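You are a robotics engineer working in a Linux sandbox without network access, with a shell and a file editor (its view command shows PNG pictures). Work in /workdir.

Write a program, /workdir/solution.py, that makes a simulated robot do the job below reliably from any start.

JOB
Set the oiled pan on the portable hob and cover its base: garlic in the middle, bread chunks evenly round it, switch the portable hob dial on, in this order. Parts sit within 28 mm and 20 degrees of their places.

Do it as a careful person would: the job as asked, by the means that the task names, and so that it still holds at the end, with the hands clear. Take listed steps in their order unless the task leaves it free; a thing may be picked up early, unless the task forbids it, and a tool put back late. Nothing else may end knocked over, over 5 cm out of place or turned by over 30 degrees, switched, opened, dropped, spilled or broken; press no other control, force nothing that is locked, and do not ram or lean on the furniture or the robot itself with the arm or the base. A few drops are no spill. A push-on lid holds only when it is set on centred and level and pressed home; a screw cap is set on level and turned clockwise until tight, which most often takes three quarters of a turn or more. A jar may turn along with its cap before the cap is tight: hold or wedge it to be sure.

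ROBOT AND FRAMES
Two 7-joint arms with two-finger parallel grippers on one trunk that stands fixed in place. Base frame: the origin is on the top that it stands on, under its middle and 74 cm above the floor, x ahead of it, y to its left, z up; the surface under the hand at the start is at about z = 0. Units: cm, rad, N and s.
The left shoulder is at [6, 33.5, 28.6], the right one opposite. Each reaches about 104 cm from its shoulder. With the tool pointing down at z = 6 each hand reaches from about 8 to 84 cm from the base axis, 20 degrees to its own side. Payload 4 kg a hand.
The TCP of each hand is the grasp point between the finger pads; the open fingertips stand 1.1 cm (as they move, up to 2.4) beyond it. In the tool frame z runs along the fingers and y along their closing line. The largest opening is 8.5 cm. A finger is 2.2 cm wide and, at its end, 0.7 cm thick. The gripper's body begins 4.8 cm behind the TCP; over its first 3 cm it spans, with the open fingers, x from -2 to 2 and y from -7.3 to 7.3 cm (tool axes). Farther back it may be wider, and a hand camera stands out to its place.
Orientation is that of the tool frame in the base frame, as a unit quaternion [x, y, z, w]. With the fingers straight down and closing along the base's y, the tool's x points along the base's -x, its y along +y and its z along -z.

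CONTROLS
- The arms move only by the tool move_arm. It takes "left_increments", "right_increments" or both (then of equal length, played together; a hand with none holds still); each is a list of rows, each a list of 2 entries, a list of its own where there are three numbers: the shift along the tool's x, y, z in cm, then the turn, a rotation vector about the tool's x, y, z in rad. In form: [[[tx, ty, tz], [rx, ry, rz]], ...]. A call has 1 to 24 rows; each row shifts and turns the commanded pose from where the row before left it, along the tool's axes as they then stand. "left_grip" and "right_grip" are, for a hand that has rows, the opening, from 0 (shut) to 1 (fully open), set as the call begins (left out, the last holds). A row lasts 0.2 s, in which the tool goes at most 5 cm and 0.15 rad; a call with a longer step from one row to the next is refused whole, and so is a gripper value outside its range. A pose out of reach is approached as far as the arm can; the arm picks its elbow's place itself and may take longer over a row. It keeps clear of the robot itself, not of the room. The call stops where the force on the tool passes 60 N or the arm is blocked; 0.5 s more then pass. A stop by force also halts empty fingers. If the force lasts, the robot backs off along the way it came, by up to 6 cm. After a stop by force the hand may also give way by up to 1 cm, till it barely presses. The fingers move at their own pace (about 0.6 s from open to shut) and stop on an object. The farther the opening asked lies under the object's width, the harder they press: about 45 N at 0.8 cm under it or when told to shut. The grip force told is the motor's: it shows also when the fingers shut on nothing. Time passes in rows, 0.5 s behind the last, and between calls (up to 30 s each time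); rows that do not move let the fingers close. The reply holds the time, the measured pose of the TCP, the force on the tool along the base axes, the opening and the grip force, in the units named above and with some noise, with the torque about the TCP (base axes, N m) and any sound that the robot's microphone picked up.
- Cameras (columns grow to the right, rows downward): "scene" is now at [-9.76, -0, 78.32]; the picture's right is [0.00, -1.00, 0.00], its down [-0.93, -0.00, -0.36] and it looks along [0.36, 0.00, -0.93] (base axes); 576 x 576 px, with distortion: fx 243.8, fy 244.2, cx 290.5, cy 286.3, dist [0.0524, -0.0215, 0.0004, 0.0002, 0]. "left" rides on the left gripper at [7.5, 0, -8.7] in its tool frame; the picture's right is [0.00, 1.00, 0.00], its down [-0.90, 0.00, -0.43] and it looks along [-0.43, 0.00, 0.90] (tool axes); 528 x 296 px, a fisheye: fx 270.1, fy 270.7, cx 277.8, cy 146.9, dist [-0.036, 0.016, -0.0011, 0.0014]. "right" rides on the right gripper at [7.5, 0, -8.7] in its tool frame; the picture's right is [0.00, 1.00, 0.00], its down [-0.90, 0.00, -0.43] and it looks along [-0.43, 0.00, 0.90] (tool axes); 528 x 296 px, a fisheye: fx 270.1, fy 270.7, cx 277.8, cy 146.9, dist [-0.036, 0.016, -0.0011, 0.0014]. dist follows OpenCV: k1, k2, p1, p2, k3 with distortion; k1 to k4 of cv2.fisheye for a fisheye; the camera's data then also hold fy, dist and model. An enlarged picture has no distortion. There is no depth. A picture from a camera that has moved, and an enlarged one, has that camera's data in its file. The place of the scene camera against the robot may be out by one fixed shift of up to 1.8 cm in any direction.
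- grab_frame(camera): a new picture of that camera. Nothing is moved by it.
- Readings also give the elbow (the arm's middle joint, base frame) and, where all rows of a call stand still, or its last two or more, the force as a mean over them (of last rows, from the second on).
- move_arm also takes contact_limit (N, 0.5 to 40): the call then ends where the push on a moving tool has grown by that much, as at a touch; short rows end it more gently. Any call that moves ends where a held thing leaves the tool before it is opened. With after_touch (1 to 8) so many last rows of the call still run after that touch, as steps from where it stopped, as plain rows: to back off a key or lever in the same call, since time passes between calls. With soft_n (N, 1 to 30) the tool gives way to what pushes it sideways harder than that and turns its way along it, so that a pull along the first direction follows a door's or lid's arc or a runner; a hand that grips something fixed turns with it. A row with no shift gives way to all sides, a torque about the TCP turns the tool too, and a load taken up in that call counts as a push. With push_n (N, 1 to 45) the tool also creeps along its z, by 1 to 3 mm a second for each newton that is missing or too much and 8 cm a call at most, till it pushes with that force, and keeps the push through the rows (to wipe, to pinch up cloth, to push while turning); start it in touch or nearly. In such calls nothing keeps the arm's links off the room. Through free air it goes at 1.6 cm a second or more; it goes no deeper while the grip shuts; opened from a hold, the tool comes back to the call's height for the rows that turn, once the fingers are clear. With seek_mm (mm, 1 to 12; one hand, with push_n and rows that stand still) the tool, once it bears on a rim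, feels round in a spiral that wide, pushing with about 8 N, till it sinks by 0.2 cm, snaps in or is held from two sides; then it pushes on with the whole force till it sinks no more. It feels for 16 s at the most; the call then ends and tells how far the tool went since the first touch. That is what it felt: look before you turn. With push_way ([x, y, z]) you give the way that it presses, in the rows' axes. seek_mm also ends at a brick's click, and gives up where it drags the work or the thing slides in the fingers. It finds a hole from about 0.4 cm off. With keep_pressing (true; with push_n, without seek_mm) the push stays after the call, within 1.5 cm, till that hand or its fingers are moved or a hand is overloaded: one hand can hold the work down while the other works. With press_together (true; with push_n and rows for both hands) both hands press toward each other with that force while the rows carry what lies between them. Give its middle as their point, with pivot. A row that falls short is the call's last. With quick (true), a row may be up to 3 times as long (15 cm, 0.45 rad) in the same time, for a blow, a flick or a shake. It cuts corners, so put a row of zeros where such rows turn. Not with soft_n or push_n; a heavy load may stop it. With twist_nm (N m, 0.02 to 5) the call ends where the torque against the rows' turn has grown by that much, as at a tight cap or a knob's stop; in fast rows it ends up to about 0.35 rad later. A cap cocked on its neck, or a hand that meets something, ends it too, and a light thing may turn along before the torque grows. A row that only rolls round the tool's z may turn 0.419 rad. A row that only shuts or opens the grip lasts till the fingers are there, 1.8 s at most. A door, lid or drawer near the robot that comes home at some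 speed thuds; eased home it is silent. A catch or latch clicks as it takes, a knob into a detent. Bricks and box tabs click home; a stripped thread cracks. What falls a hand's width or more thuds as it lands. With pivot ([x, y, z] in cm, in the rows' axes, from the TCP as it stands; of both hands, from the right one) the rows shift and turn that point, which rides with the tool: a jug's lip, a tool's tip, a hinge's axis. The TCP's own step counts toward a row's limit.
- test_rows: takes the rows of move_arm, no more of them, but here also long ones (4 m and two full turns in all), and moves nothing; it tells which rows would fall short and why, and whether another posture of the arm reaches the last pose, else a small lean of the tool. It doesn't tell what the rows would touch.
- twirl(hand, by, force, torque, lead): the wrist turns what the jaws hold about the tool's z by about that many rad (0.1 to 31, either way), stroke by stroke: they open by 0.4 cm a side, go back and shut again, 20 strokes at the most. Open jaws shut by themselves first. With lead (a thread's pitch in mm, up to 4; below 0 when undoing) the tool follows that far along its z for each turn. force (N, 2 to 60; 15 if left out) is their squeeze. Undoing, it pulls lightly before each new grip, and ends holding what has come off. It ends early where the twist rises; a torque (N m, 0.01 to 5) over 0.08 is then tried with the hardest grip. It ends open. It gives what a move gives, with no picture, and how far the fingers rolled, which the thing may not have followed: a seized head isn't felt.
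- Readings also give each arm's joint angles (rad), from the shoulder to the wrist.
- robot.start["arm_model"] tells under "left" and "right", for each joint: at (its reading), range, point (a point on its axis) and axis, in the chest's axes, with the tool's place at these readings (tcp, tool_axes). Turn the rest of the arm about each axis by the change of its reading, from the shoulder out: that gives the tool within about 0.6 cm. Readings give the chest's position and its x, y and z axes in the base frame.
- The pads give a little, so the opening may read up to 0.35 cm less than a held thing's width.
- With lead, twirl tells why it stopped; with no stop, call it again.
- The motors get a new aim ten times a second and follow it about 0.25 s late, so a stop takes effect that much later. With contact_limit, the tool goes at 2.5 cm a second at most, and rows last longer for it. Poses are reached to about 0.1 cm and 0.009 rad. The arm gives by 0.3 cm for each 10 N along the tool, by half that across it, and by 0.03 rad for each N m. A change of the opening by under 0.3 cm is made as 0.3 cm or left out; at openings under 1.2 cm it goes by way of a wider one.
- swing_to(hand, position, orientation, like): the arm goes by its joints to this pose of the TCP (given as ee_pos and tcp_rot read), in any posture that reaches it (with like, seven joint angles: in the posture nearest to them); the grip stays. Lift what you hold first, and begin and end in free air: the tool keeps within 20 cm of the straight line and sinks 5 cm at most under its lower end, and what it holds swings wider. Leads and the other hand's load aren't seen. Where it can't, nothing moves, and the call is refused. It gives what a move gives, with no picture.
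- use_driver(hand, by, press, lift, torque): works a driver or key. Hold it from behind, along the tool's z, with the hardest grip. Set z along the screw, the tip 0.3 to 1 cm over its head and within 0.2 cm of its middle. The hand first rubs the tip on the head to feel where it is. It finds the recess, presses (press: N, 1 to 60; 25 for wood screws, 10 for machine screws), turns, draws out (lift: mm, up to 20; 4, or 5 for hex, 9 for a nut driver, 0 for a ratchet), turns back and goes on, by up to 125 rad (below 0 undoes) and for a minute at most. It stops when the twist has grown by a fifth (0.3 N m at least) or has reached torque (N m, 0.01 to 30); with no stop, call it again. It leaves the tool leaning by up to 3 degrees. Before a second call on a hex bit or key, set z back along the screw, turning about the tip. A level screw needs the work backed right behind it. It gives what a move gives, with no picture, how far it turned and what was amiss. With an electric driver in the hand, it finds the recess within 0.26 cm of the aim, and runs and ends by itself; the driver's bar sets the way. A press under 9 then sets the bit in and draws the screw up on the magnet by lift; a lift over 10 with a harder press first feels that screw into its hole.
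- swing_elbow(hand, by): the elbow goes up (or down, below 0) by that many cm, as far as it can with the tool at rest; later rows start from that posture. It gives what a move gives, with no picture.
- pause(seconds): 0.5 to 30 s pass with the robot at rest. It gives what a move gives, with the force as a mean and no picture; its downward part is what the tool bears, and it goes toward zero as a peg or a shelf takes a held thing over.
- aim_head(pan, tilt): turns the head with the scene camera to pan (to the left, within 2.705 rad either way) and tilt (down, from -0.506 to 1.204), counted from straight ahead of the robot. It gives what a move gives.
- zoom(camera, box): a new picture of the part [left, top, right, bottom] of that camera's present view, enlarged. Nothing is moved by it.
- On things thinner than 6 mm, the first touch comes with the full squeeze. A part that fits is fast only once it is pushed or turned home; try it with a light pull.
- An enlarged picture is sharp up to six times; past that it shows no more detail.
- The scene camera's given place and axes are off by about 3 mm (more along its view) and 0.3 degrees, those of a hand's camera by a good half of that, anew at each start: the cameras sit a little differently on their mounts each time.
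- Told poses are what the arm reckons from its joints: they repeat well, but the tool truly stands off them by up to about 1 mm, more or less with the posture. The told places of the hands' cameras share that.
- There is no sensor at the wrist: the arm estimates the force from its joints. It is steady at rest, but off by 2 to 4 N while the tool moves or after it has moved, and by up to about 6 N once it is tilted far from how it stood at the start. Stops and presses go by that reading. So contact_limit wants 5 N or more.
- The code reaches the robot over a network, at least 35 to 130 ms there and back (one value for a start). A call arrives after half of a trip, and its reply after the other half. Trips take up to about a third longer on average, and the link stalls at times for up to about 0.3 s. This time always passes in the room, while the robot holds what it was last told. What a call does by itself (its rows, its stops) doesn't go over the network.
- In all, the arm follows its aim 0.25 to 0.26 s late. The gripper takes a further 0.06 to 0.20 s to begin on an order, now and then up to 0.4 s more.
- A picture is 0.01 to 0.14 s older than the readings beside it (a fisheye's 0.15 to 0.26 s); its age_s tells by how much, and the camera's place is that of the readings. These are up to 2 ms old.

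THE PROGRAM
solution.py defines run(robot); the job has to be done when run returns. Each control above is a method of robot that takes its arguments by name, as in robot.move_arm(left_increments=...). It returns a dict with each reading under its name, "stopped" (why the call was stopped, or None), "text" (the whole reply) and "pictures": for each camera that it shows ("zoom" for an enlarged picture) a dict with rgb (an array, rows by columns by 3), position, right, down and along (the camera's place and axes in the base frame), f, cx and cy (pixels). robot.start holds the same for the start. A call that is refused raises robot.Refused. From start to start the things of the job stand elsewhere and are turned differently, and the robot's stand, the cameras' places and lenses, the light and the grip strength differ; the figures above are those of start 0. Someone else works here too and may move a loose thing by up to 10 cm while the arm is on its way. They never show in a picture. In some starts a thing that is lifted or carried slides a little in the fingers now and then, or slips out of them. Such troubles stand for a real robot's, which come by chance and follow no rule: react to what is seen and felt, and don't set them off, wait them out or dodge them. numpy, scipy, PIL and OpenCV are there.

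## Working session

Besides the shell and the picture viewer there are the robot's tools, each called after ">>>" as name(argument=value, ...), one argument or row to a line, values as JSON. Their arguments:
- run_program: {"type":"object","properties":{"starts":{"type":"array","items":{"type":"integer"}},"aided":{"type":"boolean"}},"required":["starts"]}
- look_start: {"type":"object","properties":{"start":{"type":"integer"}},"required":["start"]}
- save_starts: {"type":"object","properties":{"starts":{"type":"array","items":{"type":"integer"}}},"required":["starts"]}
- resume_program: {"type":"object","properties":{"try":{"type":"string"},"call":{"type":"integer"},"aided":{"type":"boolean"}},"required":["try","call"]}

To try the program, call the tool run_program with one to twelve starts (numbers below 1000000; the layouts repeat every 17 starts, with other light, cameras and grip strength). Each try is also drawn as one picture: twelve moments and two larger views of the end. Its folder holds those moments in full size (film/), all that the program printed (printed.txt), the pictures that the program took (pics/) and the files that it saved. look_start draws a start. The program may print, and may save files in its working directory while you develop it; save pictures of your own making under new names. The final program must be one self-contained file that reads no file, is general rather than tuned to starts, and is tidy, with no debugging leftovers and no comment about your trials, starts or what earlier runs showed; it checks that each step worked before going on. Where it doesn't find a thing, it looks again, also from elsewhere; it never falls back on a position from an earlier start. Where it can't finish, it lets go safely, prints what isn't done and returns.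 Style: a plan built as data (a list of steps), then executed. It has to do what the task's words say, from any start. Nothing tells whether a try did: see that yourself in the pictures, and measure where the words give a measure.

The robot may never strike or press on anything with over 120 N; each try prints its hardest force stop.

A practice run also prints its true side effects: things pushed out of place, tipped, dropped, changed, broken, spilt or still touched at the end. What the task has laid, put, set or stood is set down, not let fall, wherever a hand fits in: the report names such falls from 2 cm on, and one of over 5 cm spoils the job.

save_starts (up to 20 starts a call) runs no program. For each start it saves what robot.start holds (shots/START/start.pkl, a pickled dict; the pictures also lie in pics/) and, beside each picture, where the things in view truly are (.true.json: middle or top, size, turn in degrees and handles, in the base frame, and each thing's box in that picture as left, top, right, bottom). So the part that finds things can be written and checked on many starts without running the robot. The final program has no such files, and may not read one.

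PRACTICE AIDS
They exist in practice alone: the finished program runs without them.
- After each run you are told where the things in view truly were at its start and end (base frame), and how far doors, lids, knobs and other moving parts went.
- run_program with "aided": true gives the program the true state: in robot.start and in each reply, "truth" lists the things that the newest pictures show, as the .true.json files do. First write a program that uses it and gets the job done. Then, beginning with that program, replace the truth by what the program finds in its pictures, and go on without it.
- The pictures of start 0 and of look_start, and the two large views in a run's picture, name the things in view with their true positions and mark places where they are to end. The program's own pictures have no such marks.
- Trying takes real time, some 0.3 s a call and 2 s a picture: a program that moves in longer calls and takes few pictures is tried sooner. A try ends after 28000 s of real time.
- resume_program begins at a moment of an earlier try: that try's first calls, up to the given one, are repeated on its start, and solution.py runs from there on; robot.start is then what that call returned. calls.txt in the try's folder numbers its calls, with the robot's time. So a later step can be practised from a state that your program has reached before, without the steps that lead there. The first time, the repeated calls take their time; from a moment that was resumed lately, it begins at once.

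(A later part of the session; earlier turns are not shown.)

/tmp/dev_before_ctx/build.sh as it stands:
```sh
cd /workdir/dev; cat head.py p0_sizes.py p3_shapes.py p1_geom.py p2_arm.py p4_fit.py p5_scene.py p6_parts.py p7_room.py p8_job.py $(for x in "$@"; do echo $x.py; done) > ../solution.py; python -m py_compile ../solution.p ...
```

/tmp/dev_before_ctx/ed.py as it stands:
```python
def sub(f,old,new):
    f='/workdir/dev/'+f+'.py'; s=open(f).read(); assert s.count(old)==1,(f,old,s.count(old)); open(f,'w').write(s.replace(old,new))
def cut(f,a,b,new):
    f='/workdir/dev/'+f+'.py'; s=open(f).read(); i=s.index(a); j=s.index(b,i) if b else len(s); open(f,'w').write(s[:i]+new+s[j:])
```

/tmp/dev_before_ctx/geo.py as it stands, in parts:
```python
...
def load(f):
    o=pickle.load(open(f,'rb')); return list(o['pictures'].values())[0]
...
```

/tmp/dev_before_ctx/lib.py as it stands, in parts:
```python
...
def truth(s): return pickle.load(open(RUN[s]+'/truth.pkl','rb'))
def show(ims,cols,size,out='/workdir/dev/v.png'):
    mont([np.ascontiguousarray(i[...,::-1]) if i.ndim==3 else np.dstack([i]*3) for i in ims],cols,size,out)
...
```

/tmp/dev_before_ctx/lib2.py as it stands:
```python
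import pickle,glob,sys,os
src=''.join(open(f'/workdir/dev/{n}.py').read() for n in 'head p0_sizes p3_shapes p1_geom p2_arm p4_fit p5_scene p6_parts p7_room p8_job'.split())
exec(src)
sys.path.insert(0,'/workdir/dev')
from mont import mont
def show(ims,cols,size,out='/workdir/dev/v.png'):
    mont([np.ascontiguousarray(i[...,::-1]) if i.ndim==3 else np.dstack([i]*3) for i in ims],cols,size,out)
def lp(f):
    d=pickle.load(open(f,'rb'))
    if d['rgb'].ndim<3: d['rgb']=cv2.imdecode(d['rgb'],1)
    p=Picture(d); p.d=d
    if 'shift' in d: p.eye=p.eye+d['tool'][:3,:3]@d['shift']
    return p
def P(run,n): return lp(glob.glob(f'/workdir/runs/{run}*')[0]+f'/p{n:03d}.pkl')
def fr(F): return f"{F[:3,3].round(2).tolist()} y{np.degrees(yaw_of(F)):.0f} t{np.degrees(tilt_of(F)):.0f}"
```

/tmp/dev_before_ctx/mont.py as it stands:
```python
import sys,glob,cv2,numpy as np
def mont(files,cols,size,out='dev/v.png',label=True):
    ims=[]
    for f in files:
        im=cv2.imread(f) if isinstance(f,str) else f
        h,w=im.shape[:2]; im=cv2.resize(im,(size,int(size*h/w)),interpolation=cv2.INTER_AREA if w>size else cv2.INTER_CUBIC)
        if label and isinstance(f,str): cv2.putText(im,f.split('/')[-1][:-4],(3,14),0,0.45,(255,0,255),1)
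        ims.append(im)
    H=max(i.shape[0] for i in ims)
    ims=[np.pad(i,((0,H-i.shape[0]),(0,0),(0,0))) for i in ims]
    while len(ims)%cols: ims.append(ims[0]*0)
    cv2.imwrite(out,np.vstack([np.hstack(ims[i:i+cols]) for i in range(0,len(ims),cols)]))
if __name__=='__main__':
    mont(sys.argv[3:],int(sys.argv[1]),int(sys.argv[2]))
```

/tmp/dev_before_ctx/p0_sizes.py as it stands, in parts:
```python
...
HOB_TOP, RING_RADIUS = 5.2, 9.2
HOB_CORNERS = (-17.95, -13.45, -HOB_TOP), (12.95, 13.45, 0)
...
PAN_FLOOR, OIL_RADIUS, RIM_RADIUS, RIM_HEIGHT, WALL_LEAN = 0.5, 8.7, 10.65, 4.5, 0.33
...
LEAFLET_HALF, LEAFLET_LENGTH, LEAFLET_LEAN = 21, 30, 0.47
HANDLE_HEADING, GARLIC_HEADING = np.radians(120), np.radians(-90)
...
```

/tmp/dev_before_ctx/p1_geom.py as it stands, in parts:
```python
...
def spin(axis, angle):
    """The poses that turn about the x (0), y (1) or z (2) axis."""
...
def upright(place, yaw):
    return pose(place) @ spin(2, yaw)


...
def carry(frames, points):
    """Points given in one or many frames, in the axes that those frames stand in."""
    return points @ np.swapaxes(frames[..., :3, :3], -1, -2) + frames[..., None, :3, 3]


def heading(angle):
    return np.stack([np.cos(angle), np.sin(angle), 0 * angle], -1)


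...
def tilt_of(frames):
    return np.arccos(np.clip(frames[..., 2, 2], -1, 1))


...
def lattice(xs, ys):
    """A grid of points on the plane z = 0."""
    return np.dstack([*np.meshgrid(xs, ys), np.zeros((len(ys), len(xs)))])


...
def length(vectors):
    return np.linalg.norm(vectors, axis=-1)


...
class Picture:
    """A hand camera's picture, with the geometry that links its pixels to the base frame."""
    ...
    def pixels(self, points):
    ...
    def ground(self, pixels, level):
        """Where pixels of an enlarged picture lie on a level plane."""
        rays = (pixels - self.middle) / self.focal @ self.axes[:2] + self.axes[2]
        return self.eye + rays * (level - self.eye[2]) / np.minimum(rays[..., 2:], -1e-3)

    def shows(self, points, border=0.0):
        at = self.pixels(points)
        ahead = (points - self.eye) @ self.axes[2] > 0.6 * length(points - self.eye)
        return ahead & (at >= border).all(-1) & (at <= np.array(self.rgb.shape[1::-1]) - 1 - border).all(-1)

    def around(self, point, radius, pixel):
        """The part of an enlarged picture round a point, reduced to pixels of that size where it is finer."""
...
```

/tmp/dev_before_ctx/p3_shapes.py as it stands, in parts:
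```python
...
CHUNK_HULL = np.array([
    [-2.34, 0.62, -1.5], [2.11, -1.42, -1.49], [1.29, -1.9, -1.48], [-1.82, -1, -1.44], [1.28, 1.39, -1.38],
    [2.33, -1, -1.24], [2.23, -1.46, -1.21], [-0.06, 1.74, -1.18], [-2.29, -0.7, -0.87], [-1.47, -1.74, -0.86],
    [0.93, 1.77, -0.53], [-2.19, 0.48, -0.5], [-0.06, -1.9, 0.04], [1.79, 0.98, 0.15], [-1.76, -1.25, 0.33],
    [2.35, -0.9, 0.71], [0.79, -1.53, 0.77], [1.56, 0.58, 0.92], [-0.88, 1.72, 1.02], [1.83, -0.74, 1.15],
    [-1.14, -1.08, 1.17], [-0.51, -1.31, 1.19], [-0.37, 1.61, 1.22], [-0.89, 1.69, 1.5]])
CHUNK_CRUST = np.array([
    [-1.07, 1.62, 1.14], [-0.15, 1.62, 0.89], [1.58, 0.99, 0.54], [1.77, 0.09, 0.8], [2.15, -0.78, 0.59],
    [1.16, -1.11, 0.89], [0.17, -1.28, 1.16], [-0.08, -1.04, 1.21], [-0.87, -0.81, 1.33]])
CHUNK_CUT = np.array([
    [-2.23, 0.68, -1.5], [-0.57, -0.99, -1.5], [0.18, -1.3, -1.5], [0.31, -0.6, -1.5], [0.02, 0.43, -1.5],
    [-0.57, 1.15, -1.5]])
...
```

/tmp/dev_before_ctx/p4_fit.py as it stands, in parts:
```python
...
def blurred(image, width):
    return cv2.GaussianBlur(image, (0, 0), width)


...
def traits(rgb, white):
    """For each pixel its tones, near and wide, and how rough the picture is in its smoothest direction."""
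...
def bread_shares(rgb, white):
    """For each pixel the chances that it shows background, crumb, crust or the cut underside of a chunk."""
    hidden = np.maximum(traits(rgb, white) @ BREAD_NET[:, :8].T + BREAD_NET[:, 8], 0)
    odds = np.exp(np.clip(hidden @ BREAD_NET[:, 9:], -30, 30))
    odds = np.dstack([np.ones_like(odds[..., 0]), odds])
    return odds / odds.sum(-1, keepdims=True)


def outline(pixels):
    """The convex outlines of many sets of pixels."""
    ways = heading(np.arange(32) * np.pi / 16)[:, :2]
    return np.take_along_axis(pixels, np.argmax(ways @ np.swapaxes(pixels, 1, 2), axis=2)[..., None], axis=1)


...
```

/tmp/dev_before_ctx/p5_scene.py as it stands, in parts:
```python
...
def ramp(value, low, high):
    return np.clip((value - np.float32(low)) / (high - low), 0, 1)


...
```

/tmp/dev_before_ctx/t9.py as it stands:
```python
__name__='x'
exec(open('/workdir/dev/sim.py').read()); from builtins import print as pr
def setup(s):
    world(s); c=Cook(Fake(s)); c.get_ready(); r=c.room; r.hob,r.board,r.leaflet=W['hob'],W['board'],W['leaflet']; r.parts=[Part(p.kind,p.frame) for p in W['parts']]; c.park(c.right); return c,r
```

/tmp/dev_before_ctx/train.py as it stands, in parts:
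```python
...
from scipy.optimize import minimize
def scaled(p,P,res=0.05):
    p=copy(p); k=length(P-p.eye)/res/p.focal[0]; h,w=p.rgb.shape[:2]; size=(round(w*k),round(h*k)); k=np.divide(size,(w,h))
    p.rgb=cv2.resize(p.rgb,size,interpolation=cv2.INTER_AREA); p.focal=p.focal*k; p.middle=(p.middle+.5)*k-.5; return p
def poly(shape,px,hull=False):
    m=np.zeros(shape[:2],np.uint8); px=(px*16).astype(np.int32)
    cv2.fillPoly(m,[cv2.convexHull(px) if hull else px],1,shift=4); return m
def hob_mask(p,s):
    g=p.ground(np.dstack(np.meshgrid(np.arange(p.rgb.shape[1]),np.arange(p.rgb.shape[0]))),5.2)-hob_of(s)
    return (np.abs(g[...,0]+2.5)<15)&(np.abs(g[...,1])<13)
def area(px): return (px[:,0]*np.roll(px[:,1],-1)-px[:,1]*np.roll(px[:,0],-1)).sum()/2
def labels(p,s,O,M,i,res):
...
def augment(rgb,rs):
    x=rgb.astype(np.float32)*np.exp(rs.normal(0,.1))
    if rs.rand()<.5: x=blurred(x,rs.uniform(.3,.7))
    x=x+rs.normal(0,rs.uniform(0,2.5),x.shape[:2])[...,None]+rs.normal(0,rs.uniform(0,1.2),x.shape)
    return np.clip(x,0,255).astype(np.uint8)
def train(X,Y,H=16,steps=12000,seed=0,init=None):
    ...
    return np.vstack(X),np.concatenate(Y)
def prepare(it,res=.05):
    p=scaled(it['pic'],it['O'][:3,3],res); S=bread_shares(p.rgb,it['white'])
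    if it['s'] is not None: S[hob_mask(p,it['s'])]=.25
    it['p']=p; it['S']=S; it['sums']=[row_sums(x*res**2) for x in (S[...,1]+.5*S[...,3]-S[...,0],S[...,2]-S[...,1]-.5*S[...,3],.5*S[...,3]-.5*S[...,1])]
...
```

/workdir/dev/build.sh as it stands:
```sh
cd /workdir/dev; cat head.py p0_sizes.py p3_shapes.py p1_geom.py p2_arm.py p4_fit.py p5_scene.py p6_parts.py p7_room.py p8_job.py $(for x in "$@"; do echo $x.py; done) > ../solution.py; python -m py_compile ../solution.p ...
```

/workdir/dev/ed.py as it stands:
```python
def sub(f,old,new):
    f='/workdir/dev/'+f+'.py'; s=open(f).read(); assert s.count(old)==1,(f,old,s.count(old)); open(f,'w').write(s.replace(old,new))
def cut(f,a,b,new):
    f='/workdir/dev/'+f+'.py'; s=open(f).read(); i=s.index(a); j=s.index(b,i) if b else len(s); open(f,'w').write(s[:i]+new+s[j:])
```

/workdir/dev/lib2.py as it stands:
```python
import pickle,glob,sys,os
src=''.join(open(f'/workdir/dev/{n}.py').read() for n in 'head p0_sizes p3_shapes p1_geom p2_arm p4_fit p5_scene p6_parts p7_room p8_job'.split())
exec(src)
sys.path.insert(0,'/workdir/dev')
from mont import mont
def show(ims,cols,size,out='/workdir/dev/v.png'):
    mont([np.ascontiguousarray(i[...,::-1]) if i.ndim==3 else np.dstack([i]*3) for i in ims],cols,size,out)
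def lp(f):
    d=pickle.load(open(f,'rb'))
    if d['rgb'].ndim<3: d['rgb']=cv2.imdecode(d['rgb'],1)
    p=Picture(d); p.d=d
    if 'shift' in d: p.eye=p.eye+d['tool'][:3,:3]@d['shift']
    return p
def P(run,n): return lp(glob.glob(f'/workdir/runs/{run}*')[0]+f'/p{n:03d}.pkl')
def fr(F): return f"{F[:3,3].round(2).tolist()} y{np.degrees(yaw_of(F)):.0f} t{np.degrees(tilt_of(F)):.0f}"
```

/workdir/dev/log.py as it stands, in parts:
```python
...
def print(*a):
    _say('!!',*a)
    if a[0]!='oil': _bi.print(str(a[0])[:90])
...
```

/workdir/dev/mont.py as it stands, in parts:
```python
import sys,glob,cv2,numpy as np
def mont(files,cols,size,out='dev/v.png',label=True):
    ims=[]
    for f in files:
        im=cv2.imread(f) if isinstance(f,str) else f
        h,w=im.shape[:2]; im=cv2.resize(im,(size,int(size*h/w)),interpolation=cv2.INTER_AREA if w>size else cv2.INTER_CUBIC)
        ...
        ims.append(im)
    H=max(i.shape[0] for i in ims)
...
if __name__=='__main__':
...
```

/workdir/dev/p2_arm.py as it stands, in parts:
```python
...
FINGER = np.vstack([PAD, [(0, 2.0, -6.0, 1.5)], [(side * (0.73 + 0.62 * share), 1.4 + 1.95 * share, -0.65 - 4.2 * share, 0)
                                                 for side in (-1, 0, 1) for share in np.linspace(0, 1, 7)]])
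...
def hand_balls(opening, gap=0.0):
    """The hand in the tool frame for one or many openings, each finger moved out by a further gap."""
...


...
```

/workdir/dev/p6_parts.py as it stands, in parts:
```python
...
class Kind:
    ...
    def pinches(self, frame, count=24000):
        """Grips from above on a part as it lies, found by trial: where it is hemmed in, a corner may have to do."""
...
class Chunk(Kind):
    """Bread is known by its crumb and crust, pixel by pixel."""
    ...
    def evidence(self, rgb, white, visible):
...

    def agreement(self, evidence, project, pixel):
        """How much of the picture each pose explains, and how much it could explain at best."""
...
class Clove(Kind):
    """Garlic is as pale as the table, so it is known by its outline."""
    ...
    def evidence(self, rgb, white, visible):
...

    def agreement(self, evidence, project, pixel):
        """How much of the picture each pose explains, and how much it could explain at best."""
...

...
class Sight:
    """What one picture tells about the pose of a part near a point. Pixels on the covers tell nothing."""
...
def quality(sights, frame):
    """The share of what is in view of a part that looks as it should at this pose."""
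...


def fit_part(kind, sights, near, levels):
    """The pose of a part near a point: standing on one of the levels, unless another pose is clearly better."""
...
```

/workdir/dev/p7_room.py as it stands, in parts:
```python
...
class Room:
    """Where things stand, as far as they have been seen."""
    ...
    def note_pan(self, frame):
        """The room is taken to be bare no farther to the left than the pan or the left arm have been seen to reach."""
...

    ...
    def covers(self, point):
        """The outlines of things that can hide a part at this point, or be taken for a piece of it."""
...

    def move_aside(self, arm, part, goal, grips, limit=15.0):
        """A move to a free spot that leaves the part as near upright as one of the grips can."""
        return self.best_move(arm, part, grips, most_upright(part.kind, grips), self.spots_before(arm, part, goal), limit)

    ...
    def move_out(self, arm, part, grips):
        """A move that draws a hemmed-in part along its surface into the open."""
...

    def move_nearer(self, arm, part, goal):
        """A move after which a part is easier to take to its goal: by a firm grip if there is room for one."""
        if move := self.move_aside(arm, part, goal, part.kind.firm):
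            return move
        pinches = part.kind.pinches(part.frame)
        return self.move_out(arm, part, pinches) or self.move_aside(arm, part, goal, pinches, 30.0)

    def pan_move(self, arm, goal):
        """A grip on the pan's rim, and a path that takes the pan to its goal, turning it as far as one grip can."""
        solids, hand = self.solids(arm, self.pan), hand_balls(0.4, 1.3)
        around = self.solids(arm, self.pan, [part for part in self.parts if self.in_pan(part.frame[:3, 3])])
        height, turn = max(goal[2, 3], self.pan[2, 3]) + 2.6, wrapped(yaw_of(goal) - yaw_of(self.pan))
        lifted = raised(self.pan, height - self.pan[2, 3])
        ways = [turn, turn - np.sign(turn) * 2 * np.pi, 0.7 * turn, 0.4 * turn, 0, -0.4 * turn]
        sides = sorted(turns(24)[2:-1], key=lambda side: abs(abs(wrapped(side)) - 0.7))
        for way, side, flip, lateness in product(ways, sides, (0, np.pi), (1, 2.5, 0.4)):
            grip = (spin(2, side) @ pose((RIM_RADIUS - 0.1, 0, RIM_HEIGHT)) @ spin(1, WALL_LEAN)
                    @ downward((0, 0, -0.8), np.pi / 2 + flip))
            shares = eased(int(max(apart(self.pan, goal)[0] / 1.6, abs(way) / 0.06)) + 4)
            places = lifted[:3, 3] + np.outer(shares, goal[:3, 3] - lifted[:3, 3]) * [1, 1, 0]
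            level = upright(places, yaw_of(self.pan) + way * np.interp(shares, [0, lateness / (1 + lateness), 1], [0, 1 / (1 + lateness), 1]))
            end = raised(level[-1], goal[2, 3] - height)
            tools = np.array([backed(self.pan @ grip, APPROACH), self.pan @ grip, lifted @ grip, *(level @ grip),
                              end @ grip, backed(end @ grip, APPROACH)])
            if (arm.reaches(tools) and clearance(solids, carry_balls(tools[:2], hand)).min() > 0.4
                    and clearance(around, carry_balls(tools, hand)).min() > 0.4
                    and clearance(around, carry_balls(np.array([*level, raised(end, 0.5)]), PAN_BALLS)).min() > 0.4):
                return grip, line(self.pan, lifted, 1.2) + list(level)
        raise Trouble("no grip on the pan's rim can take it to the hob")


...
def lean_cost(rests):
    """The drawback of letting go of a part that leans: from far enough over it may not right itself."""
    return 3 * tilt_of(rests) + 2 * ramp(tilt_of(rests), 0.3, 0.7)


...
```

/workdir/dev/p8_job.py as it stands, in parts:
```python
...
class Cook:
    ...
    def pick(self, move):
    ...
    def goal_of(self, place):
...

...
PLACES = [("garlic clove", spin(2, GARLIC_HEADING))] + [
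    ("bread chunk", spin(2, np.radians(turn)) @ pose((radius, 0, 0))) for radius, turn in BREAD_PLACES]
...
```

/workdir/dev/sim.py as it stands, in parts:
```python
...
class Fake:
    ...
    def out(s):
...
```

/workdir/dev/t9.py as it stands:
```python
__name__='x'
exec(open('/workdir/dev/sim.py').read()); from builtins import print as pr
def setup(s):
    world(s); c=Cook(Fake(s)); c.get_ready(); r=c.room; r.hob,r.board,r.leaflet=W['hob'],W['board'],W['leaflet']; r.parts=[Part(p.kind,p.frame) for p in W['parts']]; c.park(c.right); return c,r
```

```bash
cd /workdir && cat > /tmp/a.py <<'E'
__name__='x'
exec(open('/workdir/dev/t9.py').read())
c,r=setup(3); a=c.right; part=min(r.parts,key=lambda p:length(p.frame[:2,3]-(23,-1))); k=part.kind
r.note_pan(r.hob@spin(2,HANDLE_HEADING)); goal=c.goal_of(PLACES[0])
def lean_cost(rests): return 7*tilt_of(rests)+2*ramp(tilt_of(rests),.3,.7)
for at,t,yaws in (((39,-45),151,(0,60,120)),((39,-45),-151,(0,60,120)),((39,-45),170,(0,60,120)),((16,-1),151,(176,))):
  for yaw in yaws:
    part.frame=upright((*at,.88),np.radians(yaw))@spin(0,np.radians(t)); out=[]
    for G in (k.firm,k.pinches(part.frame)):
        t0=time.time(); m=r.move_aside(a,part,goal,G,40)
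        out.append(m and f"c{m.cost:.1f} w{m.width:.2f} t{np.degrees(tilt_of(m.goal)):.0f} s{[int(np.degrees(np.pi-tilt_of(F@m.grip))) for F in (part.frame,m.goal)]} {m.goal[2,:3].round(2)} {time.time()-t0:.0f}s")
    pr(at,t,yaw,out)
E
OMP_NUM_THREADS=1 python /tmp/a.py 2>&1 | sed 's/np.float64//g;s/array//g'
```

```text
(39, -45) 151 0 ['c20.1 w2.19 t128 s[30, 10] [ 0.6   0.52 -0.62] 7s', 'c12.2 w3.38 t56 s[50, 44] [0.07 0.83 0.56] 4s']
(39, -45) 151 60 ['c18.7 w2.19 t104 s[45, 23] [-0.87  0.43 -0.24] 7s', 'c13.5 w3.37 t72 s[17, 61] [0.11 0.95 0.31] 4s']
(39, -45) 151 120 ['c18.7 w2.19 t104 s[45, 23] [-0.87  0.43 -0.24] 6s', 'c13.5 w3.37 t64 s[30, 56] [0.08 0.9  0.44] 3s']
(39, -45) -151 0 ['c19.8 w2.19 t120 s[30, 18] [ 0.65 -0.57 -0.5 ] 6s', 'c16.2 w3.20 t80 s[12, 58] [-0.01 -0.98  0.17] 4s']
(39, -45) -151 60 ['c17.9 w2.19 t96 s[45, 31] [-0.89 -0.44 -0.1 ] 7s', 'c16.2 w2.53 t80 s[47, 36] [-0.73 -0.67  0.17] 4s']
(39, -45) -151 120 ['c17.9 w2.19 t96 s[45, 31] [-0.89 -0.44 -0.1 ] 6s', 'c15.8 w2.36 t72 s[50, 41] [-0.73 -0.61  0.31] 4s']
(39, -45) 170 0 ['c20.0 w2.18 t104 s[45, 29] [ 0.94  0.24 -0.24] 5s', 'c14.6 w3.38 t80 s[50, 39] [0.09 0.98 0.17] 4s']
(39, -45) 170 60 ['c19.0 w2.18 t96 s[45, 37] [-0.96  0.25 -0.1 ] 5s', 'c16.1 w3.36 t88 s[21, 60] [-0.02  1.    0.03] 3s']
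(39, -45) 170 120 ['c18.1 w2.25 t72 s[62, 46] [-0.94 -0.11  0.31] 5s', 'c15.7 w3.37 t80 s[28, 61] [0.17 0.97 0.17] 3s']
(16, -1) 151 176 ['c20.1 w2.19 t128 s[30, 10] [-0.6   0.52 -0.62] 6s', 'c15.7 w3.38 t88 s[6, 60] [-0.19  0.98  0.03] 3s']
```

```bash
cd /workdir && cat > /tmp/e4.py <<'E'
exec(open('/workdir/dev/ed.py').read())
cut('p7_room','    def move_nearer(self','    def pan_move(','''    def move_nearer(self, arm, part, goal):
        """A move after which a part is easier to take to its goal: by a firm grip if one has room and can right it."""
        firm = self.move_aside(arm, part, goal, part.kind.firm)
        if firm and tilt_of(firm.goal) < 0.6:
            return firm
        pinches = part.kind.pinches(part.frame)
        if firm:
            return self.move_aside(arm, part, goal, pinches, firm.cost - 2) or firm
        return self.move_out(arm, part, pinches) or self.move_aside(arm, part, goal, pinches)

''')
sub('p7_room','grips, limit=15.0):','grips, limit=35.0):')
sub('p7_room','    return 3 * tilt_of(rests) + 2 * ramp(tilt_of(rests), 0.3, 0.7)','    return np.interp(tilt_of(rests), [0, 0.3, 0.7, np.pi], [0, 0.9, 4, 21])')
E
python /tmp/e4.py && sh dev/build.sh log; cat dev/lib.py; cat dev/m8.py | head -40; python - <<'E'
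import pickle
import numpy as np
exec(open('/workdir/dev/lib.py').read())
M,net,items=pickle.load(open('/workdir/dev/state3.pkl','rb')); print(M.keys(),len(items),items[0].keys(),sum(it['s'] is None for it in items))
import glob,collections
for d in sorted(glob.glob('/workdir/runs/01[4-9]*')+glob.glob('/workdir/runs/02*')):
    c=collections.Counter(); 
    for f in glob.glob(d+'/p*.pkl'):
        r=pickle.load(open(f,'rb')); c[next((w for w in ('examine','glance','look_sharp','look_in_hand') if w in r.get('who',[])),'o')]+=1; w=r.get('white')
    print(d[-12:],dict(c))
E
```

```text
1672 ../solution.py
import pickle,glob,sys,os
exec(open('/workdir/dev/head.py').read()); exec(open('/workdir/dev/p1_geom.py').read())
sys.path.insert(0,'/workdir/dev')
from mont import mont
RUN={int(d.split('start')[1]):d for d in glob.glob('/workdir/runs/01[12]_start*')}
def pic(f):
    o=pickle.load(open(f,'rb'))
    return Picture(list(o['pictures'].values())[0] if 'pictures' in o else o)
def truth(s): return pickle.load(open(RUN[s]+'/truth.pkl','rb'))
def show(ims,cols,size,out='/workdir/dev/v.png'):
    mont([np.ascontiguousarray(i[...,::-1]) if i.ndim==3 else np.dstack([i]*3) for i in ims],cols,size,out)
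def logs(rgb):
    L=np.log(rgb.astype(np.float32)+8); return np.dstack([L[...,0]-L[...,1],L[...,1]-L[...,2],L[...,1]])
_W={}
def white(s,side='right'):
    if (s,side) not in _W:
        g=np.stack(np.meshgrid(np.arange(12,48,.5),np.arange(-45,45,.5),[0.]),-1)[:,:,0]; v=[]
        for f in glob.glob(RUN[s]+f'/s_{side}*.pkl'):
            p=pic(f); x=logs(p.sample(p.rgb,g)).reshape(-1,3); v.append(x[x[:,2]>np.percentile(x[:,2],75)])
        _W[s,side]=np.median(np.vstack(v),0)
    return _W[s,side]
def tpose(t): return upright(t['centre'],np.radians(t['yaw']))
def zooms(name,ok=lambda t:True):
    for s in range(17):
        T=truth(s)
        for i,t in enumerate(T):
            fs=sorted(glob.glob(RUN[s]+f'/z_{i}_*.pkl'))
            if t['name']==name and fs and ok(t): yield s,i,t,fs
def hob_of(s): return np.array([t for t in truth(s) if t['name']=='portable hob dial'][0]['centre'])*[1,1,0]+[15,6.5,0]
exec(open('dev/train.py').read())
M,BREAD_NET,items=pickle.load(open('dev/state3.pkl','rb'))
sh={s:np.mean([it['shift'] for it in items if it['s']==s],0) for s in range(17)}
def clove(T):
    a=np.arange(12)*np.pi/6
    P=np.array([[x,y+w*np.cos(t),z+h*np.sin(t)] for x,y,z,w,h in T for t in a]); P[:,2]=np.maximum(P[:,2],-.85); return P
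T=np.array([[-1.75,.25,-.1,.2,.2],[-1.45,.2,-.1,.62,.55],[-.9,.1,-.1,.95,.85],[-.1,0,-.1,1.1,.95],[.7,.05,-.1,.92,.8],[1.3,.2,-.1,.52,.45],[1.75,.3,-.1,.03,.03]])
def gprep(it):
    p=it['p']=scaled(it['pic'],it['O'][:3,3]); hide=hob_mask(p,it['s'])
    it['field']=edge_field(p.rgb)*~hide[...,None]; it['un']=unlike_garlic(p.rgb,it['white'])*~hide; it['sums']=row_sums(it['un'])
def gval(it,P,shift):
    o=outline(it['p'].pixels(P)+np.reshape(shift,(-1,1,2))/.05); v,a=enclosed(it['sums'],o); return edge_support(it['field'],o)-v/a
def gdraw(it,P):
    o=outline(it['p'].pixels(carry(it['O'],P))[None]+it['shift']/.05)[0]; im=it['p'].rgb.copy()
    e=np.dstack([it['un']*255,length(it['field'])*200,length(it['field'])*200]).clip(0,255).astype(np.uint8)
    cut=lambda x:cv2.getRectSubPix(x,(100,100),tuple(map(float,o.mean(0))))
    for q in o: im[int(q[1]+.5),int(q[0]+.5)]=(255,0,255)
    return cut(im),cut(e)
if __name__=='__main__':
    G=[dict(pic=pic(f),s=s,i=i,O=tpose(t),shift=sh[s],white=white(s)) for s,i,t,fs in zooms('garlic clove',lambda t:t['tilt']<3) for f in fs]
    for it in G: gprep(it)
    g=np.stack(np.meshgrid(*[np.arange(-.2,.21,.02)]*2),-1).reshape(-1,2)
    for rnd in range(4):
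        for it in G: v=gval(it,carry(it['O'],clove(T))[None],g+sh[it['s']]); it['shift']=g[v.argmax()]+sh[it['s']]; it['q']=v.max()
        print(np.percentile([it['q'] for it in G],[0,10,50,90]).round(2),np.std([it['shift']-sh[it['s']] for it in G],0))
        m=0
        for k in range(20):
            d=np.eye(T.size).reshape(-1,*T.shape)*.03; P=np.array([clove(x) for x in np.concatenate([T+d,T-d])])
            v=np.mean([gval(it,carry(it['O'],P),it['shift']) for it in G],0); m=.6*m+(v[:T.size]-v[T.size:]).reshape(T.shape)/.06; T=T+np.clip(m*.05,-.015,.015)
            T[:,4]=np.minimum(T[:,4],.87-T[:,2])
    print(T.round(2).tolist()); pickle.dump(T,open('dev/clove.pkl','wb'))
    D=[gdraw(it,clove(T)) for it in sorted(G,key=lambda i:i['q'])[:9]+G[::5][:9]]
    show([d[0] for d in D[:9]]+[d[1] for d in D[:9]]+[d[0] for d in D[9:]]+[d[1] for d in D[9:]],9,150)
dict_keys(['hull', 'crust', 'slack', 'base']) 187 dict_keys(['pic', 's', 'i', 'O', 'shift', 'white']) 0
s/014_start1 {'examine': 14, 'o': 40, 'look_sharp': 29, 'glance': 8, 'look_in_hand': 2}
s/015_start1 {'examine': 30, 'look_sharp': 28, 'o': 47, 'glance': 23, 'look_in_hand': 12}
s/016_start2 {'o': 6}
s/017_start0 {'look_sharp': 16, 'o': 32, 'examine': 20, 'look_in_hand': 6, 'glance': 13}
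/017_start10 {'o': 12, 'look_sharp': 4}
/017_start15 {'o': 14, 'look_sharp': 4}
s/017_start2 {'o': 40, 'glance': 21, 'examine': 28, 'look_in_hand': 12, 'look_sharp': 16}
s/017_start3 {'o': 32, 'look_sharp': 4}
s/017_start8 {'o': 14, 'look_sharp': 4}
s/018_start0 {'look_sharp': 58, 'o': 88, 'examine': 70, 'glance': 25, 'look_in_hand': 14}
/018_start10 {'examine': 44, 'glance': 27, 'o': 58, 'look_sharp': 34, 'look_in_hand': 14}
/018_start12 {'o': 64, 'look_sharp': 40, 'glance': 19, 'examine': 44, 'look_in_hand': 9}
/018_start15 {'o': 34, 'glance': 21, 'examine': 26, 'look_sharp': 16, 'look_in_hand': 11}
s/018_start3 {'o': 56, 'look_sharp': 34, 'examine': 26, 'look_in_hand': 1, 'glance': 5}
s/018_start8 {'look_in_hand': 15, 'glance': 26, 'look_sharp': 28, 'o': 50, 'examine': 49}
/019_start15 {}
/020_start15 {}
/021_start15 {}
/022_start15 {'examine': 136, 'o': 70, 'look_in_hand': 23, 'look_sharp': 44, 'glance': 29}
/023_start15 {}
/024_start15 {}
```

```bash
cd /workdir && cat > dev/data2.py <<'E'
"""Crops of true chunks in logged runs -> /tmp/items2.pkl.   python dev/data2.py runs..."""
exec(open('/workdir/dev/lib2.py').read())
K=Chunk(); KG=Clove(); rs=np.random.RandomState(0)
def tp(t): return upright(t['centre'],np.radians(t['yaw']))
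def crops(d):
    out=[]; fits={}; files=sorted(glob.glob(d+'/p*.pkl')); raws=[pickle.load(open(f,'rb')) for f in files]
    kind=lambda r:next((w for w in ('examine','glance','look_sharp') if w in r.get('who',[])),None)
    use=[(f,r) for f,r in zip(files,raws) if kind(r) and r.get('truth') and r.get('hob') is not None]
    white=next((r['white'] for f,r in use if r['white'] is not None),None)
    if white is None: return []
    pics={f:lp(f) for f,r in use}; count={}
    def fitted(t):
        key=(*t['centre'],t['yaw'],t['tilt'])
        if key not in fits:
            c=np.array(t['centre']); ps=[pics[f] for f,r in use if kind(r)=='examine' and t in r['truth'] and pics[f].shows(c,150)][:6]; fits[key]=None
            if len(ps)>=2:
                room=Room([]); room.hob=ps[0].d['hob']; S=[Sight(K,p,white,c,room.covers(c)) for p in ps]; F=fit_part(K,S,c,[c[2]-1.5])
                if abs(np.degrees(tilt_of(F))-t['tilt'])<12 and length(F[:3,3]-c)<.6: F[:3,3]=(c+F[:3,3])/2; fits[key]=F
                print('  tilted',t['centre'],t['yaw'],t['tilt'],fr(F),round(quality(S,F),2),fits[key] is not None)
        return fits[key]
    for f,r in use:
        p=pics[f]
        for t in r['truth']:
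            c=np.array(t['centre'])
            if t['name'] not in (K.name,KG.name) or not p.shows(c,p.focal[0]*2.2/length(c-p.eye)): continue
            key=(t['name'],*np.round(c),kind(r)); count[key]=count.get(key,0)+1
            if count[key]>(8 if t['tilt']>10 else 2): continue
            O=tp(t) if t['tilt']<3 or t['name']==KG.name else fitted(t)
            if O is None: continue
            q=p.around(c,5.0,.04); q.d=None
            out.append(dict(pic=q.__dict__,O=O,name=t['name'],white=white,run=d[-12:],file=f[-8:-4],kind=kind(r),hob=r['hob'],pan=r['pan'],tool=r['tool'],opening=r['opening'],
                            others=[u for u in r['truth'] if u is not t and u['name'] in (K.name,KG.name,'leaflet','oiled pan')]))
    return out
for d in sys.argv[1:]:
    o=crops(d); print(d,len(o)); pickle.dump(o,open('/workdir/data/'+os.path.basename(d)+'.pkl','wb'))
E
mkdir -p data; export OMP_NUM_THREADS=1; (python dev/data2.py runs/015_start1 runs/017_start0 runs/017_start2 runs/018_start0 runs/018_start10 runs/018_start3 > /tmp/s1.txt 2>&1 & python dev/data2.py runs/018_start12 runs/018_start15 runs/018_start8 runs/022_start15 > /tmp/s2.txt 2>&1; wait; cat /tmp/s1.txt /tmp/s2.txt | cut -c1-120)
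```

```text
  tilted [32.0, -23.9, 3.1] -149.0 101 [32.03, -23.87, 3.14] y-146 t98 0.86 True
runs/015_start1 92
  tilted [29.6, -38.7, 2.4] -72.0 32 [29.71, -38.68, 2.39] y-72 t32 0.82 True
runs/017_start0 59
  tilted [22.1, -32.8, 2.3] -168.0 30 [22.14, -32.85, 2.32] y-168 t27 0.91 True
  tilted [42.2, -7.8, 2.1] -45.0 28 [42.23, -7.86, 2.13] y-45 t31 0.91 True
runs/017_start2 81
  tilted [27.3, -11.7, 2.3] -178.0 43 [27.42, -11.75, 2.28] y-178 t43 0.83 True
  tilted [29.6, -38.6, 2.4] -73.0 32 [29.72, -38.65, 2.38] y-74 t31 0.79 True
  tilted [10.1, -27.2, 1.2] 82.0 165 [10.17, -27.23, 1.12] y82 t161 0.89 True
  tilted [31.3, -19.4, 3.4] 90.0 83 [31.42, -19.45, 3.33] y93 t82 0.76 True
  tilted [37.8, -18.2, 3.1] 66.0 101 [37.91, -18.21, 3.12] y67 t95 0.83 True
  tilted [37.6, -18.3, 3.1] 62.0 101 [37.71, -18.3, 3.12] y65 t95 0.8 True
runs/018_start0 134
  tilted [46.6, -16.6, 1.5] 166.0 101 [46.73, -16.68, 1.72] y168 t94 0.86 True
  tilted [48.1, -21.2, 3.2] 21.0 123 [48.11, -21.28, 3.17] y28 t123 0.9 True
runs/018_start10 128
runs/018_start3 32
  tilted [48.4, -2.4, 2.4] 161.0 39 [48.32, -2.42, 2.43] y159 t39 0.81 True
  tilted [49.3, -1.8, 2.0] 159.0 63 [49.28, -1.78, 2.1] y157 t60 0.61 True
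runs/018_start12 98
  tilted [47.4, -6.3, 2.0] 29.0 78 [47.26, -6.37, 2.08] y24 t82 0.88 True
runs/018_start15 87
  tilted [50.8, -8.5, 1.2] -167.0 165 [50.86, -8.47, 1.19] y-168 t162 0.9 True
  tilted [39.8, -16.3, 2.8] -114.0 165 [39.83, -16.29, 2.88] y-113 t163 0.83 True
  tilted [42.2, -19.1, 2.8] 119.0 165 [42.29, -19.12, 2.81] y115 t165 0.88 True
  tilted [35.8, -17.1, 3.1] 19.0 101 [35.74, -16.94, 3.05] y31 t94 0.88 True
runs/018_start8 111
  tilted [47.4, -6.3, 2.0] 29.0 78 [47.31, -6.36, 2.09] y37 t79 0.86 True
  tilted [48.4, -7.0, 2.0] 4.0 82 [48.34, -7.03, 2.03] y15 t80 0.91 True
  tilted [40.5, -47.2, 1.6] -52.0 123 [40.4, -47.23, 1.63] y-47 t118 0.81 True
  tilted [38.4, -45.3, 1.6] 39.0 123 [38.37, -45.34, 1.63] y38 t119 0.87 True
  tilted [38.1, -18.3, 3.4] -166.0 83 [38.07, -18.34, 3.43] y-167 t79 0.81 True
  tilted [38.0, -18.1, 3.6] -153.0 82 [37.98, -18.12, 3.68] y-149 t80 0.78 True
  tilted [38.0, -18.5, 3.4] 52.0 83 [37.94, -18.6, 3.54] y44 t87 0.7 True
  tilted [34.0, -22.5, 2.8] -79.0 163 [33.92, -22.54, 2.79] y-84 t159 0.65 True
  tilted [40.1, -18.1, 2.8] 161.0 163 [40.07, -18.12, 2.87] y160 t163 0.73 True
  tilted [39.9, -18.1, 2.8] 156.0 163 [39.9, -18.14, 2.81] y159 t158 0.73 True
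  tilted [37.8, -18.0, 2.8] -46.0 163 [37.74, -18.0, 2.88] y-46 t153 0.67 True
  tilted [37.3, -17.2, 2.8] -37.0 163 [37.16, -17.29, 2.79] y-35 t153 0.62 True
  tilted [39.5, -17.8, 2.8] -161.0 163 [39.52, -17.8, 2.85] y-162 t154 0.73 True
runs/022_start15 131
```

```bash
cd /workdir && cat > dev/train2.py <<'E'
"""Retrain BREAD_NET on old zooms + crops from logged runs.  python dev/train2.py out.pkl [held-out run suffix...]"""
exec(open('/workdir/dev/lib2.py').read())
_t=open('/workdir/dev/train.py').read(); exec(_t[_t.index('def scaled'):_t.index('def prepare')])
RUN={int(d.split('start')[1]):d for d in glob.glob('/workdir/runs/01[12]_start*')}
_T={s:pickle.load(open(RUN[s]+'/truth.pkl','rb')) for s in RUN}; truth=_T.get
def hob_of(s): return np.array([t for t in truth(s) if t['name']=='portable hob dial'][0]['centre'])*[1,1,0]+[15,6.5,0]
K=Chunk(); KG=Clove(); M=dict(hull=CHUNK_HULL,crust=CHUNK_CRUST,base=CHUNK_CUT,slack=.12)
def load():
    new=[it for f in sorted(glob.glob('/workdir/data/*.pkl')) for it in pickle.load(open(f,'rb'))]
    for it in new:
        p=Picture.__new__(Picture); p.__dict__=it['pic']; it['pic']=p; it['s']=it['i']=None; it['shift']=np.zeros(2)
    return new
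def other_hull(u):
    F=upright(u['centre'],np.radians(u['yaw'])); k=K if u['name']==K.name else KG
    return carry(F,k.corners*1.15) if u['tilt']<3 else np.array(u['centre'])+k.radius*1.05*fib(40)
def fib(n):
    k=np.arange(n)+.5; z=1-2*k/n; return np.c_[np.sqrt(1-z*z)[:,None]*heading(k*2.399963)[:,:2],z]
def masks(it,p):
    """ignore everywhere, ignore on the chunk"""
    sh=p.rgb.shape; c=it['O'][:3,3]; anyw=np.zeros(sh[:2],np.uint8); on=anyw.copy()
    def P_(x):
        x=x[(x-p.eye)@p.axes[2]>3]
        return poly(sh,np.clip(p.pixels(x),-1500,1500),True) if len(x)>2 else 0*on
    pix=np.dstack(np.meshgrid(np.arange(sh[1]),np.arange(sh[0])))
    for u in it['others']:
        if u['name']==K.name: anyw|=P_(other_hull(u))
        elif u['name']==KG.name: on|=P_(other_hull(u))
        elif u['name']=='leaflet':
            fy=np.radians(u['yaw']+90); F=upright((u['centre']-9.65*heading(fy))*[1,1,0],fy)@spin(1,LEAFLET_LEAN)
            anyw|=P_(carry(F,np.roll(lattice(np.linspace(-23,23,24),np.linspace(1.5,30,15)),1,-1).reshape(-1,3)))
        elif u['centre'][2]>6:
            pc=u['centre']-6.4*heading(np.radians(u['yaw']-90)); inside=length((p.ground(pix,HOB_TOP+RIM_HEIGHT)-pc)[...,:2])<RIM_RADIUS+(-.5 if c[2]>6 and length((c-pc)[:2])<10 else .5)
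            on|=(~inside if c[2]>6 and length((c-pc)[:2])<10 else inside).astype(np.uint8)
    if c[2]<HOB_TOP:
        (x0,y0,_),(x1,y1,_)=HOB_CORNERS; on|=P_(carry(it['hob'],lattice(np.linspace(x0,x1,9),np.linspace(y0,y1,9)).reshape(-1,3)))
    for f in np.split(carry(it['tool'],hand_balls(it['opening'],.1)[:2*len(FINGER),:3]),2): on|=P_(f)
    return anyw>0,on>0
def labels2(it,p,res):
    anyw,on=masks(it,p)
    lab=labels(p,None,it['O'],M,None,res) if it['name']==K.name else np.zeros(p.rgb.shape[:2],int)
    lab[on&(lab>0)]=-1; lab[anyw&(lab<=0)]=-1
    if it['name']==K.name: lab[anyw]=-1
    return lab
def measure(it,reshift=False):
    p=scaled(it['pic'],it['O'][:3,3]); anyw,on=masks(it,p) if it['s'] is None else (False,hob_mask(p,it['s'])); ev=K.evidence(p.rgb,it['white'],(~(anyw|on)).astype(np.float32))
    g=np.stack(np.meshgrid(*[np.arange(-.4,.41,.04)]*2),-1).reshape(-1,2) if reshift else it['shift'][None]
    tot,most=K.agreement(ev,lambda x:p.pixels(carry(it['O'],x))[None]+g[:,None]/.05,.05); i=tot.argmax(); it['shift']=g[i]; it['most']=most[i]
    return tot[i]/max(most[i],.4)
def shade(rgb,rs):
    if rs.rand()>.3: return rgb
    f=blurred(rs.normal(size=rgb.shape[:2]).astype(np.float32),25); f=1/(1+np.exp(np.clip(-f/f.std()*rs.uniform(2,12),-30,30)))
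    return rgb*(1-rs.uniform(.2,.55)*f)[...,None]
def data(items,rs,reps):
    X=[];Y=[]
    for it in items:
        for r in range(reps):
            res=rs.uniform(.042,.06) if rs.rand()<.7 else rs.uniform(.06,.09); res=max(res,length(it['O'][:3,3]-it['pic'].eye)/it['pic'].focal[0])
            p=scaled(it['pic'],it['O'][:3,3],res); p.middle=p.middle+it['shift']/res
            lab=labels2(it,p,res) if it['s'] is None else labels(p,it['s'],it['O'],M,it['i'],res)
            F=traits(augment(shade(p.rgb,rs),rs),it['white']+rs.normal(0,1,3)*[.012,.02,.05])
            core=(lab>0) if it.get('name')!=KG.name else poly(lab.shape,p.pixels(carry(it['O'],KG.corners*.4)),True)>0
            near=cv2.dilate(core.astype(np.uint8),np.ones((int(1.6/res),)*2))>0; w=2 if it['O'][2,2]<.9 else 1
            for c,sel,n in ((0,lab==0,300),(0,(lab==0)&near,400),(1,lab==1,300*w),(2,lab==2,200*w),(3,lab==3,400)):
                x=F[sel]
                if len(x)>20: X.append(x[rs.randint(len(x),size=n)]); Y.append(np.full(n,c))
    return np.vstack(X),np.concatenate(Y)
def report(new):
    by={}
    for it in new:
        if it['name']==K.name and it['most']>.45: by.setdefault((it['kind'],'tilt' if it['O'][2,2]<.9 else 'pan' if it['O'][2,3]>6 else 'flat'),[]).append(measure(it))
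    for k,v in sorted(by.items()): print('  ',k,len(v),np.percentile(v,[0,5,25,50]).round(2))
    fp=[]
    for it in new:
        p=scaled(it['pic'],it['O'][:3,3]); lab=labels2(it,p,.05); s=blurred((1-bread_shares(p.rgb,it['white'])[...,0])*(cv2.erode((lab==0).astype(np.uint8),np.ones((9,9)))),20); fp.append((s.max(),it['run'],it['file'],it['name'][0]))
    print('   false bread',np.percentile([f[0] for f in fp],[50,90,99]).round(2),[(round(float(a),2),*b) for a,*b in sorted(fp)[::-1][:4]])
if __name__=='__main__':
    new=load(); old=pickle.load(open('/workdir/dev/state3.pkl','rb'))[2]; rs=np.random.RandomState(0)
    for it in new:
        if it['name']==K.name: it['q']=measure(it,True)
    test=[it for it in new if any(it['run'].endswith(s) for s in sys.argv[2:])]; use=[it for it in new if not any(it is t for t in test) and it.get('most',1)>.4]
    print('before'); report(test or new)
    (X1,Y1),(X2,Y2)=data(old,rs,5),data(use,rs,2)
    BREAD_NET=train(np.vstack([X1,X2]),np.concatenate([Y1,Y2]),24,30000)
    print('after'); report(test or new); pickle.dump(BREAD_NET,open(sys.argv[1],'wb'))
E
export OMP_NUM_THREADS=1; (python dev/train2.py /tmp/netA.pkl start12 start10 > /tmp/s1.txt 2>&1 & python dev/train2.py /tmp/netB.pkl > /tmp/s2.txt 2>&1; wait; cat /tmp/s1.txt /tmp/s2.txt | cut -c1-260)
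```

```text
before
   ('examine', 'flat') 42 [0.76 0.83 0.88 0.91]
   ('examine', 'pan') 12 [0.88 0.89 0.92 0.94]
   ('examine', 'tilt') 20 [0.43 0.44 0.73 0.83]
   ('glance', 'flat') 21 [0.83 0.84 0.89 0.9 ]
   ('glance', 'pan') 17 [0.83 0.87 0.9  0.92]
   ('glance', 'tilt') 3 [0.81 0.81 0.82 0.82]
   ('look_sharp', 'flat') 32 [0.77 0.8  0.83 0.87]
   ('look_sharp', 'pan') 38 [0.86 0.86 0.9  0.92]
   ('look_sharp', 'tilt') 20 [0.5  0.57 0.62 0.79]
   false bread [0.02 0.99 1.  ] [(1.0, '/018_start12', 'p025', 'g'), (1.0, '/018_start10', 'p025', 'g'), (1.0, '/018_start12', 'p119', 'b'), (1.0, '/018_start10', 'p047', 'b')]
confusion [[0.984, 0.015, 0.001, 0.001], [0.039, 0.944, 0.006, 0.011], [0.011, 0.025, 0.954, 0.01], [0.03, 0.238, 0.052, 0.679]] [1669500  860400  410400  116800]
after
   ('examine', 'flat') 42 [0.8  0.84 0.88 0.9 ]
   ('examine', 'pan') 12 [0.8  0.82 0.89 0.9 ]
   ('examine', 'tilt') 20 [0.44 0.45 0.75 0.82]
   ('glance', 'flat') 21 [0.83 0.86 0.88 0.9 ]
   ('glance', 'pan') 17 [0.76 0.79 0.84 0.86]
   ('glance', 'tilt') 3 [0.81 0.82 0.82 0.82]
   ('look_sharp', 'flat') 32 [0.77 0.78 0.86 0.89]
   ('look_sharp', 'pan') 38 [0.8  0.83 0.86 0.89]
   ('look_sharp', 'tilt') 20 [0.55 0.58 0.65 0.78]
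   false bread [0.02 0.15 0.22] [(0.29, '/018_start10', 'p072', 'b'), (0.23, '/018_start12', 'p008', 'g'), (0.23, '/018_start12', 'p090', 'b'), (0.21, '/018_start10', 'p091', 'b')]
before
   ('examine', 'flat') 164 [0.74 0.87 0.9  0.92]
   ('examine', 'pan') 12 [0.88 0.89 0.92 0.94]
   ('examine', 'tilt') 139 [0.43 0.64 0.79 0.86]
   ('glance', 'flat') 84 [0.74 0.83 0.9  0.92]
   ('glance', 'pan') 60 [0.68 0.86 0.91 0.93]
   ('glance', 'tilt') 34 [0.58 0.59 0.71 0.82]
   ('look_sharp', 'flat') 148 [0.66 0.76 0.84 0.88]
   ('look_sharp', 'pan') 124 [0.6  0.83 0.89 0.92]
   ('look_sharp', 'tilt') 87 [0.15 0.31 0.62 0.79]
   false bread [0.01 0.98 1.  ] [(1.0, 's/018_start8', 'p036', 'g'), (1.0, 's/018_start8', 'p034', 'g'), (1.0, 's/018_start8', 'p029', 'g'), (1.0, 's/018_start0', 'p030', 'g')]
confusion [[0.983, 0.015, 0.001, 0.001], [0.04, 0.943, 0.007, 0.01], [0.011, 0.035, 0.945, 0.009], [0.032, 0.243, 0.055, 0.669]] [1985900 1009200  496800  126400]
after
   ('examine', 'flat') 164 [0.74 0.86 0.9  0.92]
   ('examine', 'pan') 12 [0.81 0.83 0.89 0.9 ]
   ('examine', 'tilt') 139 [0.52 0.65 0.78 0.85]
   ('glance', 'flat') 84 [0.74 0.84 0.89 0.92]
   ('glance', 'pan') 60 [0.61 0.76 0.86 0.91]
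   ('glance', 'tilt') 34 [0.59 0.61 0.71 0.81]
   ('look_sharp', 'flat') 148 [0.68 0.77 0.84 0.89]
   ('look_sharp', 'pan') 124 [0.42 0.75 0.86 0.89]
   ('look_sharp', 'tilt') 87 [0.24 0.42 0.71 0.8 ]
   false bread [0.01 0.12 0.24] [(0.33, '/018_start15', 'p035', 'b'), (0.31, 's/018_start8', 'p074', 'b'), (0.29, 's/018_start8', 'p081', 'b'), (0.29, '/018_start15', 'p040', 'b')]
```

```bash
cd /workdir && rm -f dev/v.png && cat > dev/v2.py <<'E'
import sys; A=sys.argv[1:]; __name__='x'
exec(open('/workdir/dev/train2.py').read())
BREAD_NET=pickle.load(open(A[0],'rb')); new=[it for it in load() if it['name']==K.name]
for it in new: it['q']=measure(it,True)
new=sorted([it for it in new if it['most']>.45],key=lambda it:it['q']); seen={}; pick=[]
for it in new:
    k=(it['run'],*it['O'][:3,3].round()); seen[k]=seen.get(k,0)+1
    if seen[k]<=2: pick.append(it)
ims=[];cls=[]
for it in pick[:16]:
    p=scaled(it['pic'],it['O'][:3,3]); S=bread_shares(p.rgb,it['white']); im=np.clip(p.rgb*1.4,0,255).astype(np.uint8); cl=(S[...,1:2]*[0,200,0]+S[...,2:3]*[255,60,0]+S[...,3:4]*[80,80,255]).astype(np.uint8)
    px=lambda x:p.pixels(carry(it['O'],x))+it['shift']/.05
    cv2.polylines(cl,[outline(px(M['hull'])[None])[0].astype(np.int32)],True,(255,0,255),1)
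    for n in ('crust','base'):
        if area(px(M[n]))>0: cv2.polylines(cl,[px(M[n]).astype(np.int32)],True,(0,255,255),1)
    c=tuple(map(float,px(np.zeros((1,3)))[0])); ims.append(cv2.getRectSubPix(im,(140,140),c)); cls.append(cv2.getRectSubPix(cl,(140,140),c)); print(it['run'][-8:],it['file'],it['kind'][:5],round(it['q'],2),end=' | ')
show(ims[:8]+cls[:8]+ims[8:]+cls[8:],8,170)
E
OMP_NUM_THREADS=1 python dev/v2.py /tmp/netB.pkl
```

```text
_start15 p254 look_ 0.24 | _start15 p258 look_ 0.33 | _start15 p180 look_ 0.38 | _start15 p176 look_ 0.42 | 8_start0 p148 look_ 0.42 | 8_start0 p091 look_ 0.44 | _start15 p066 look_ 0.51 | _start12 p101 exami 0.53 | _start12 p155 exami 0.53 | 8_start0 p128 look_ 0.56 | _start15 p201 look_ 0.59 | _start15 p197 look_ 0.61 | _start15 p281 exami 0.62 | _start15 p050 glanc 0.62 | 8_start0 p093 look_ 0.63 | _start15 p280 exami 0.64 | 
```

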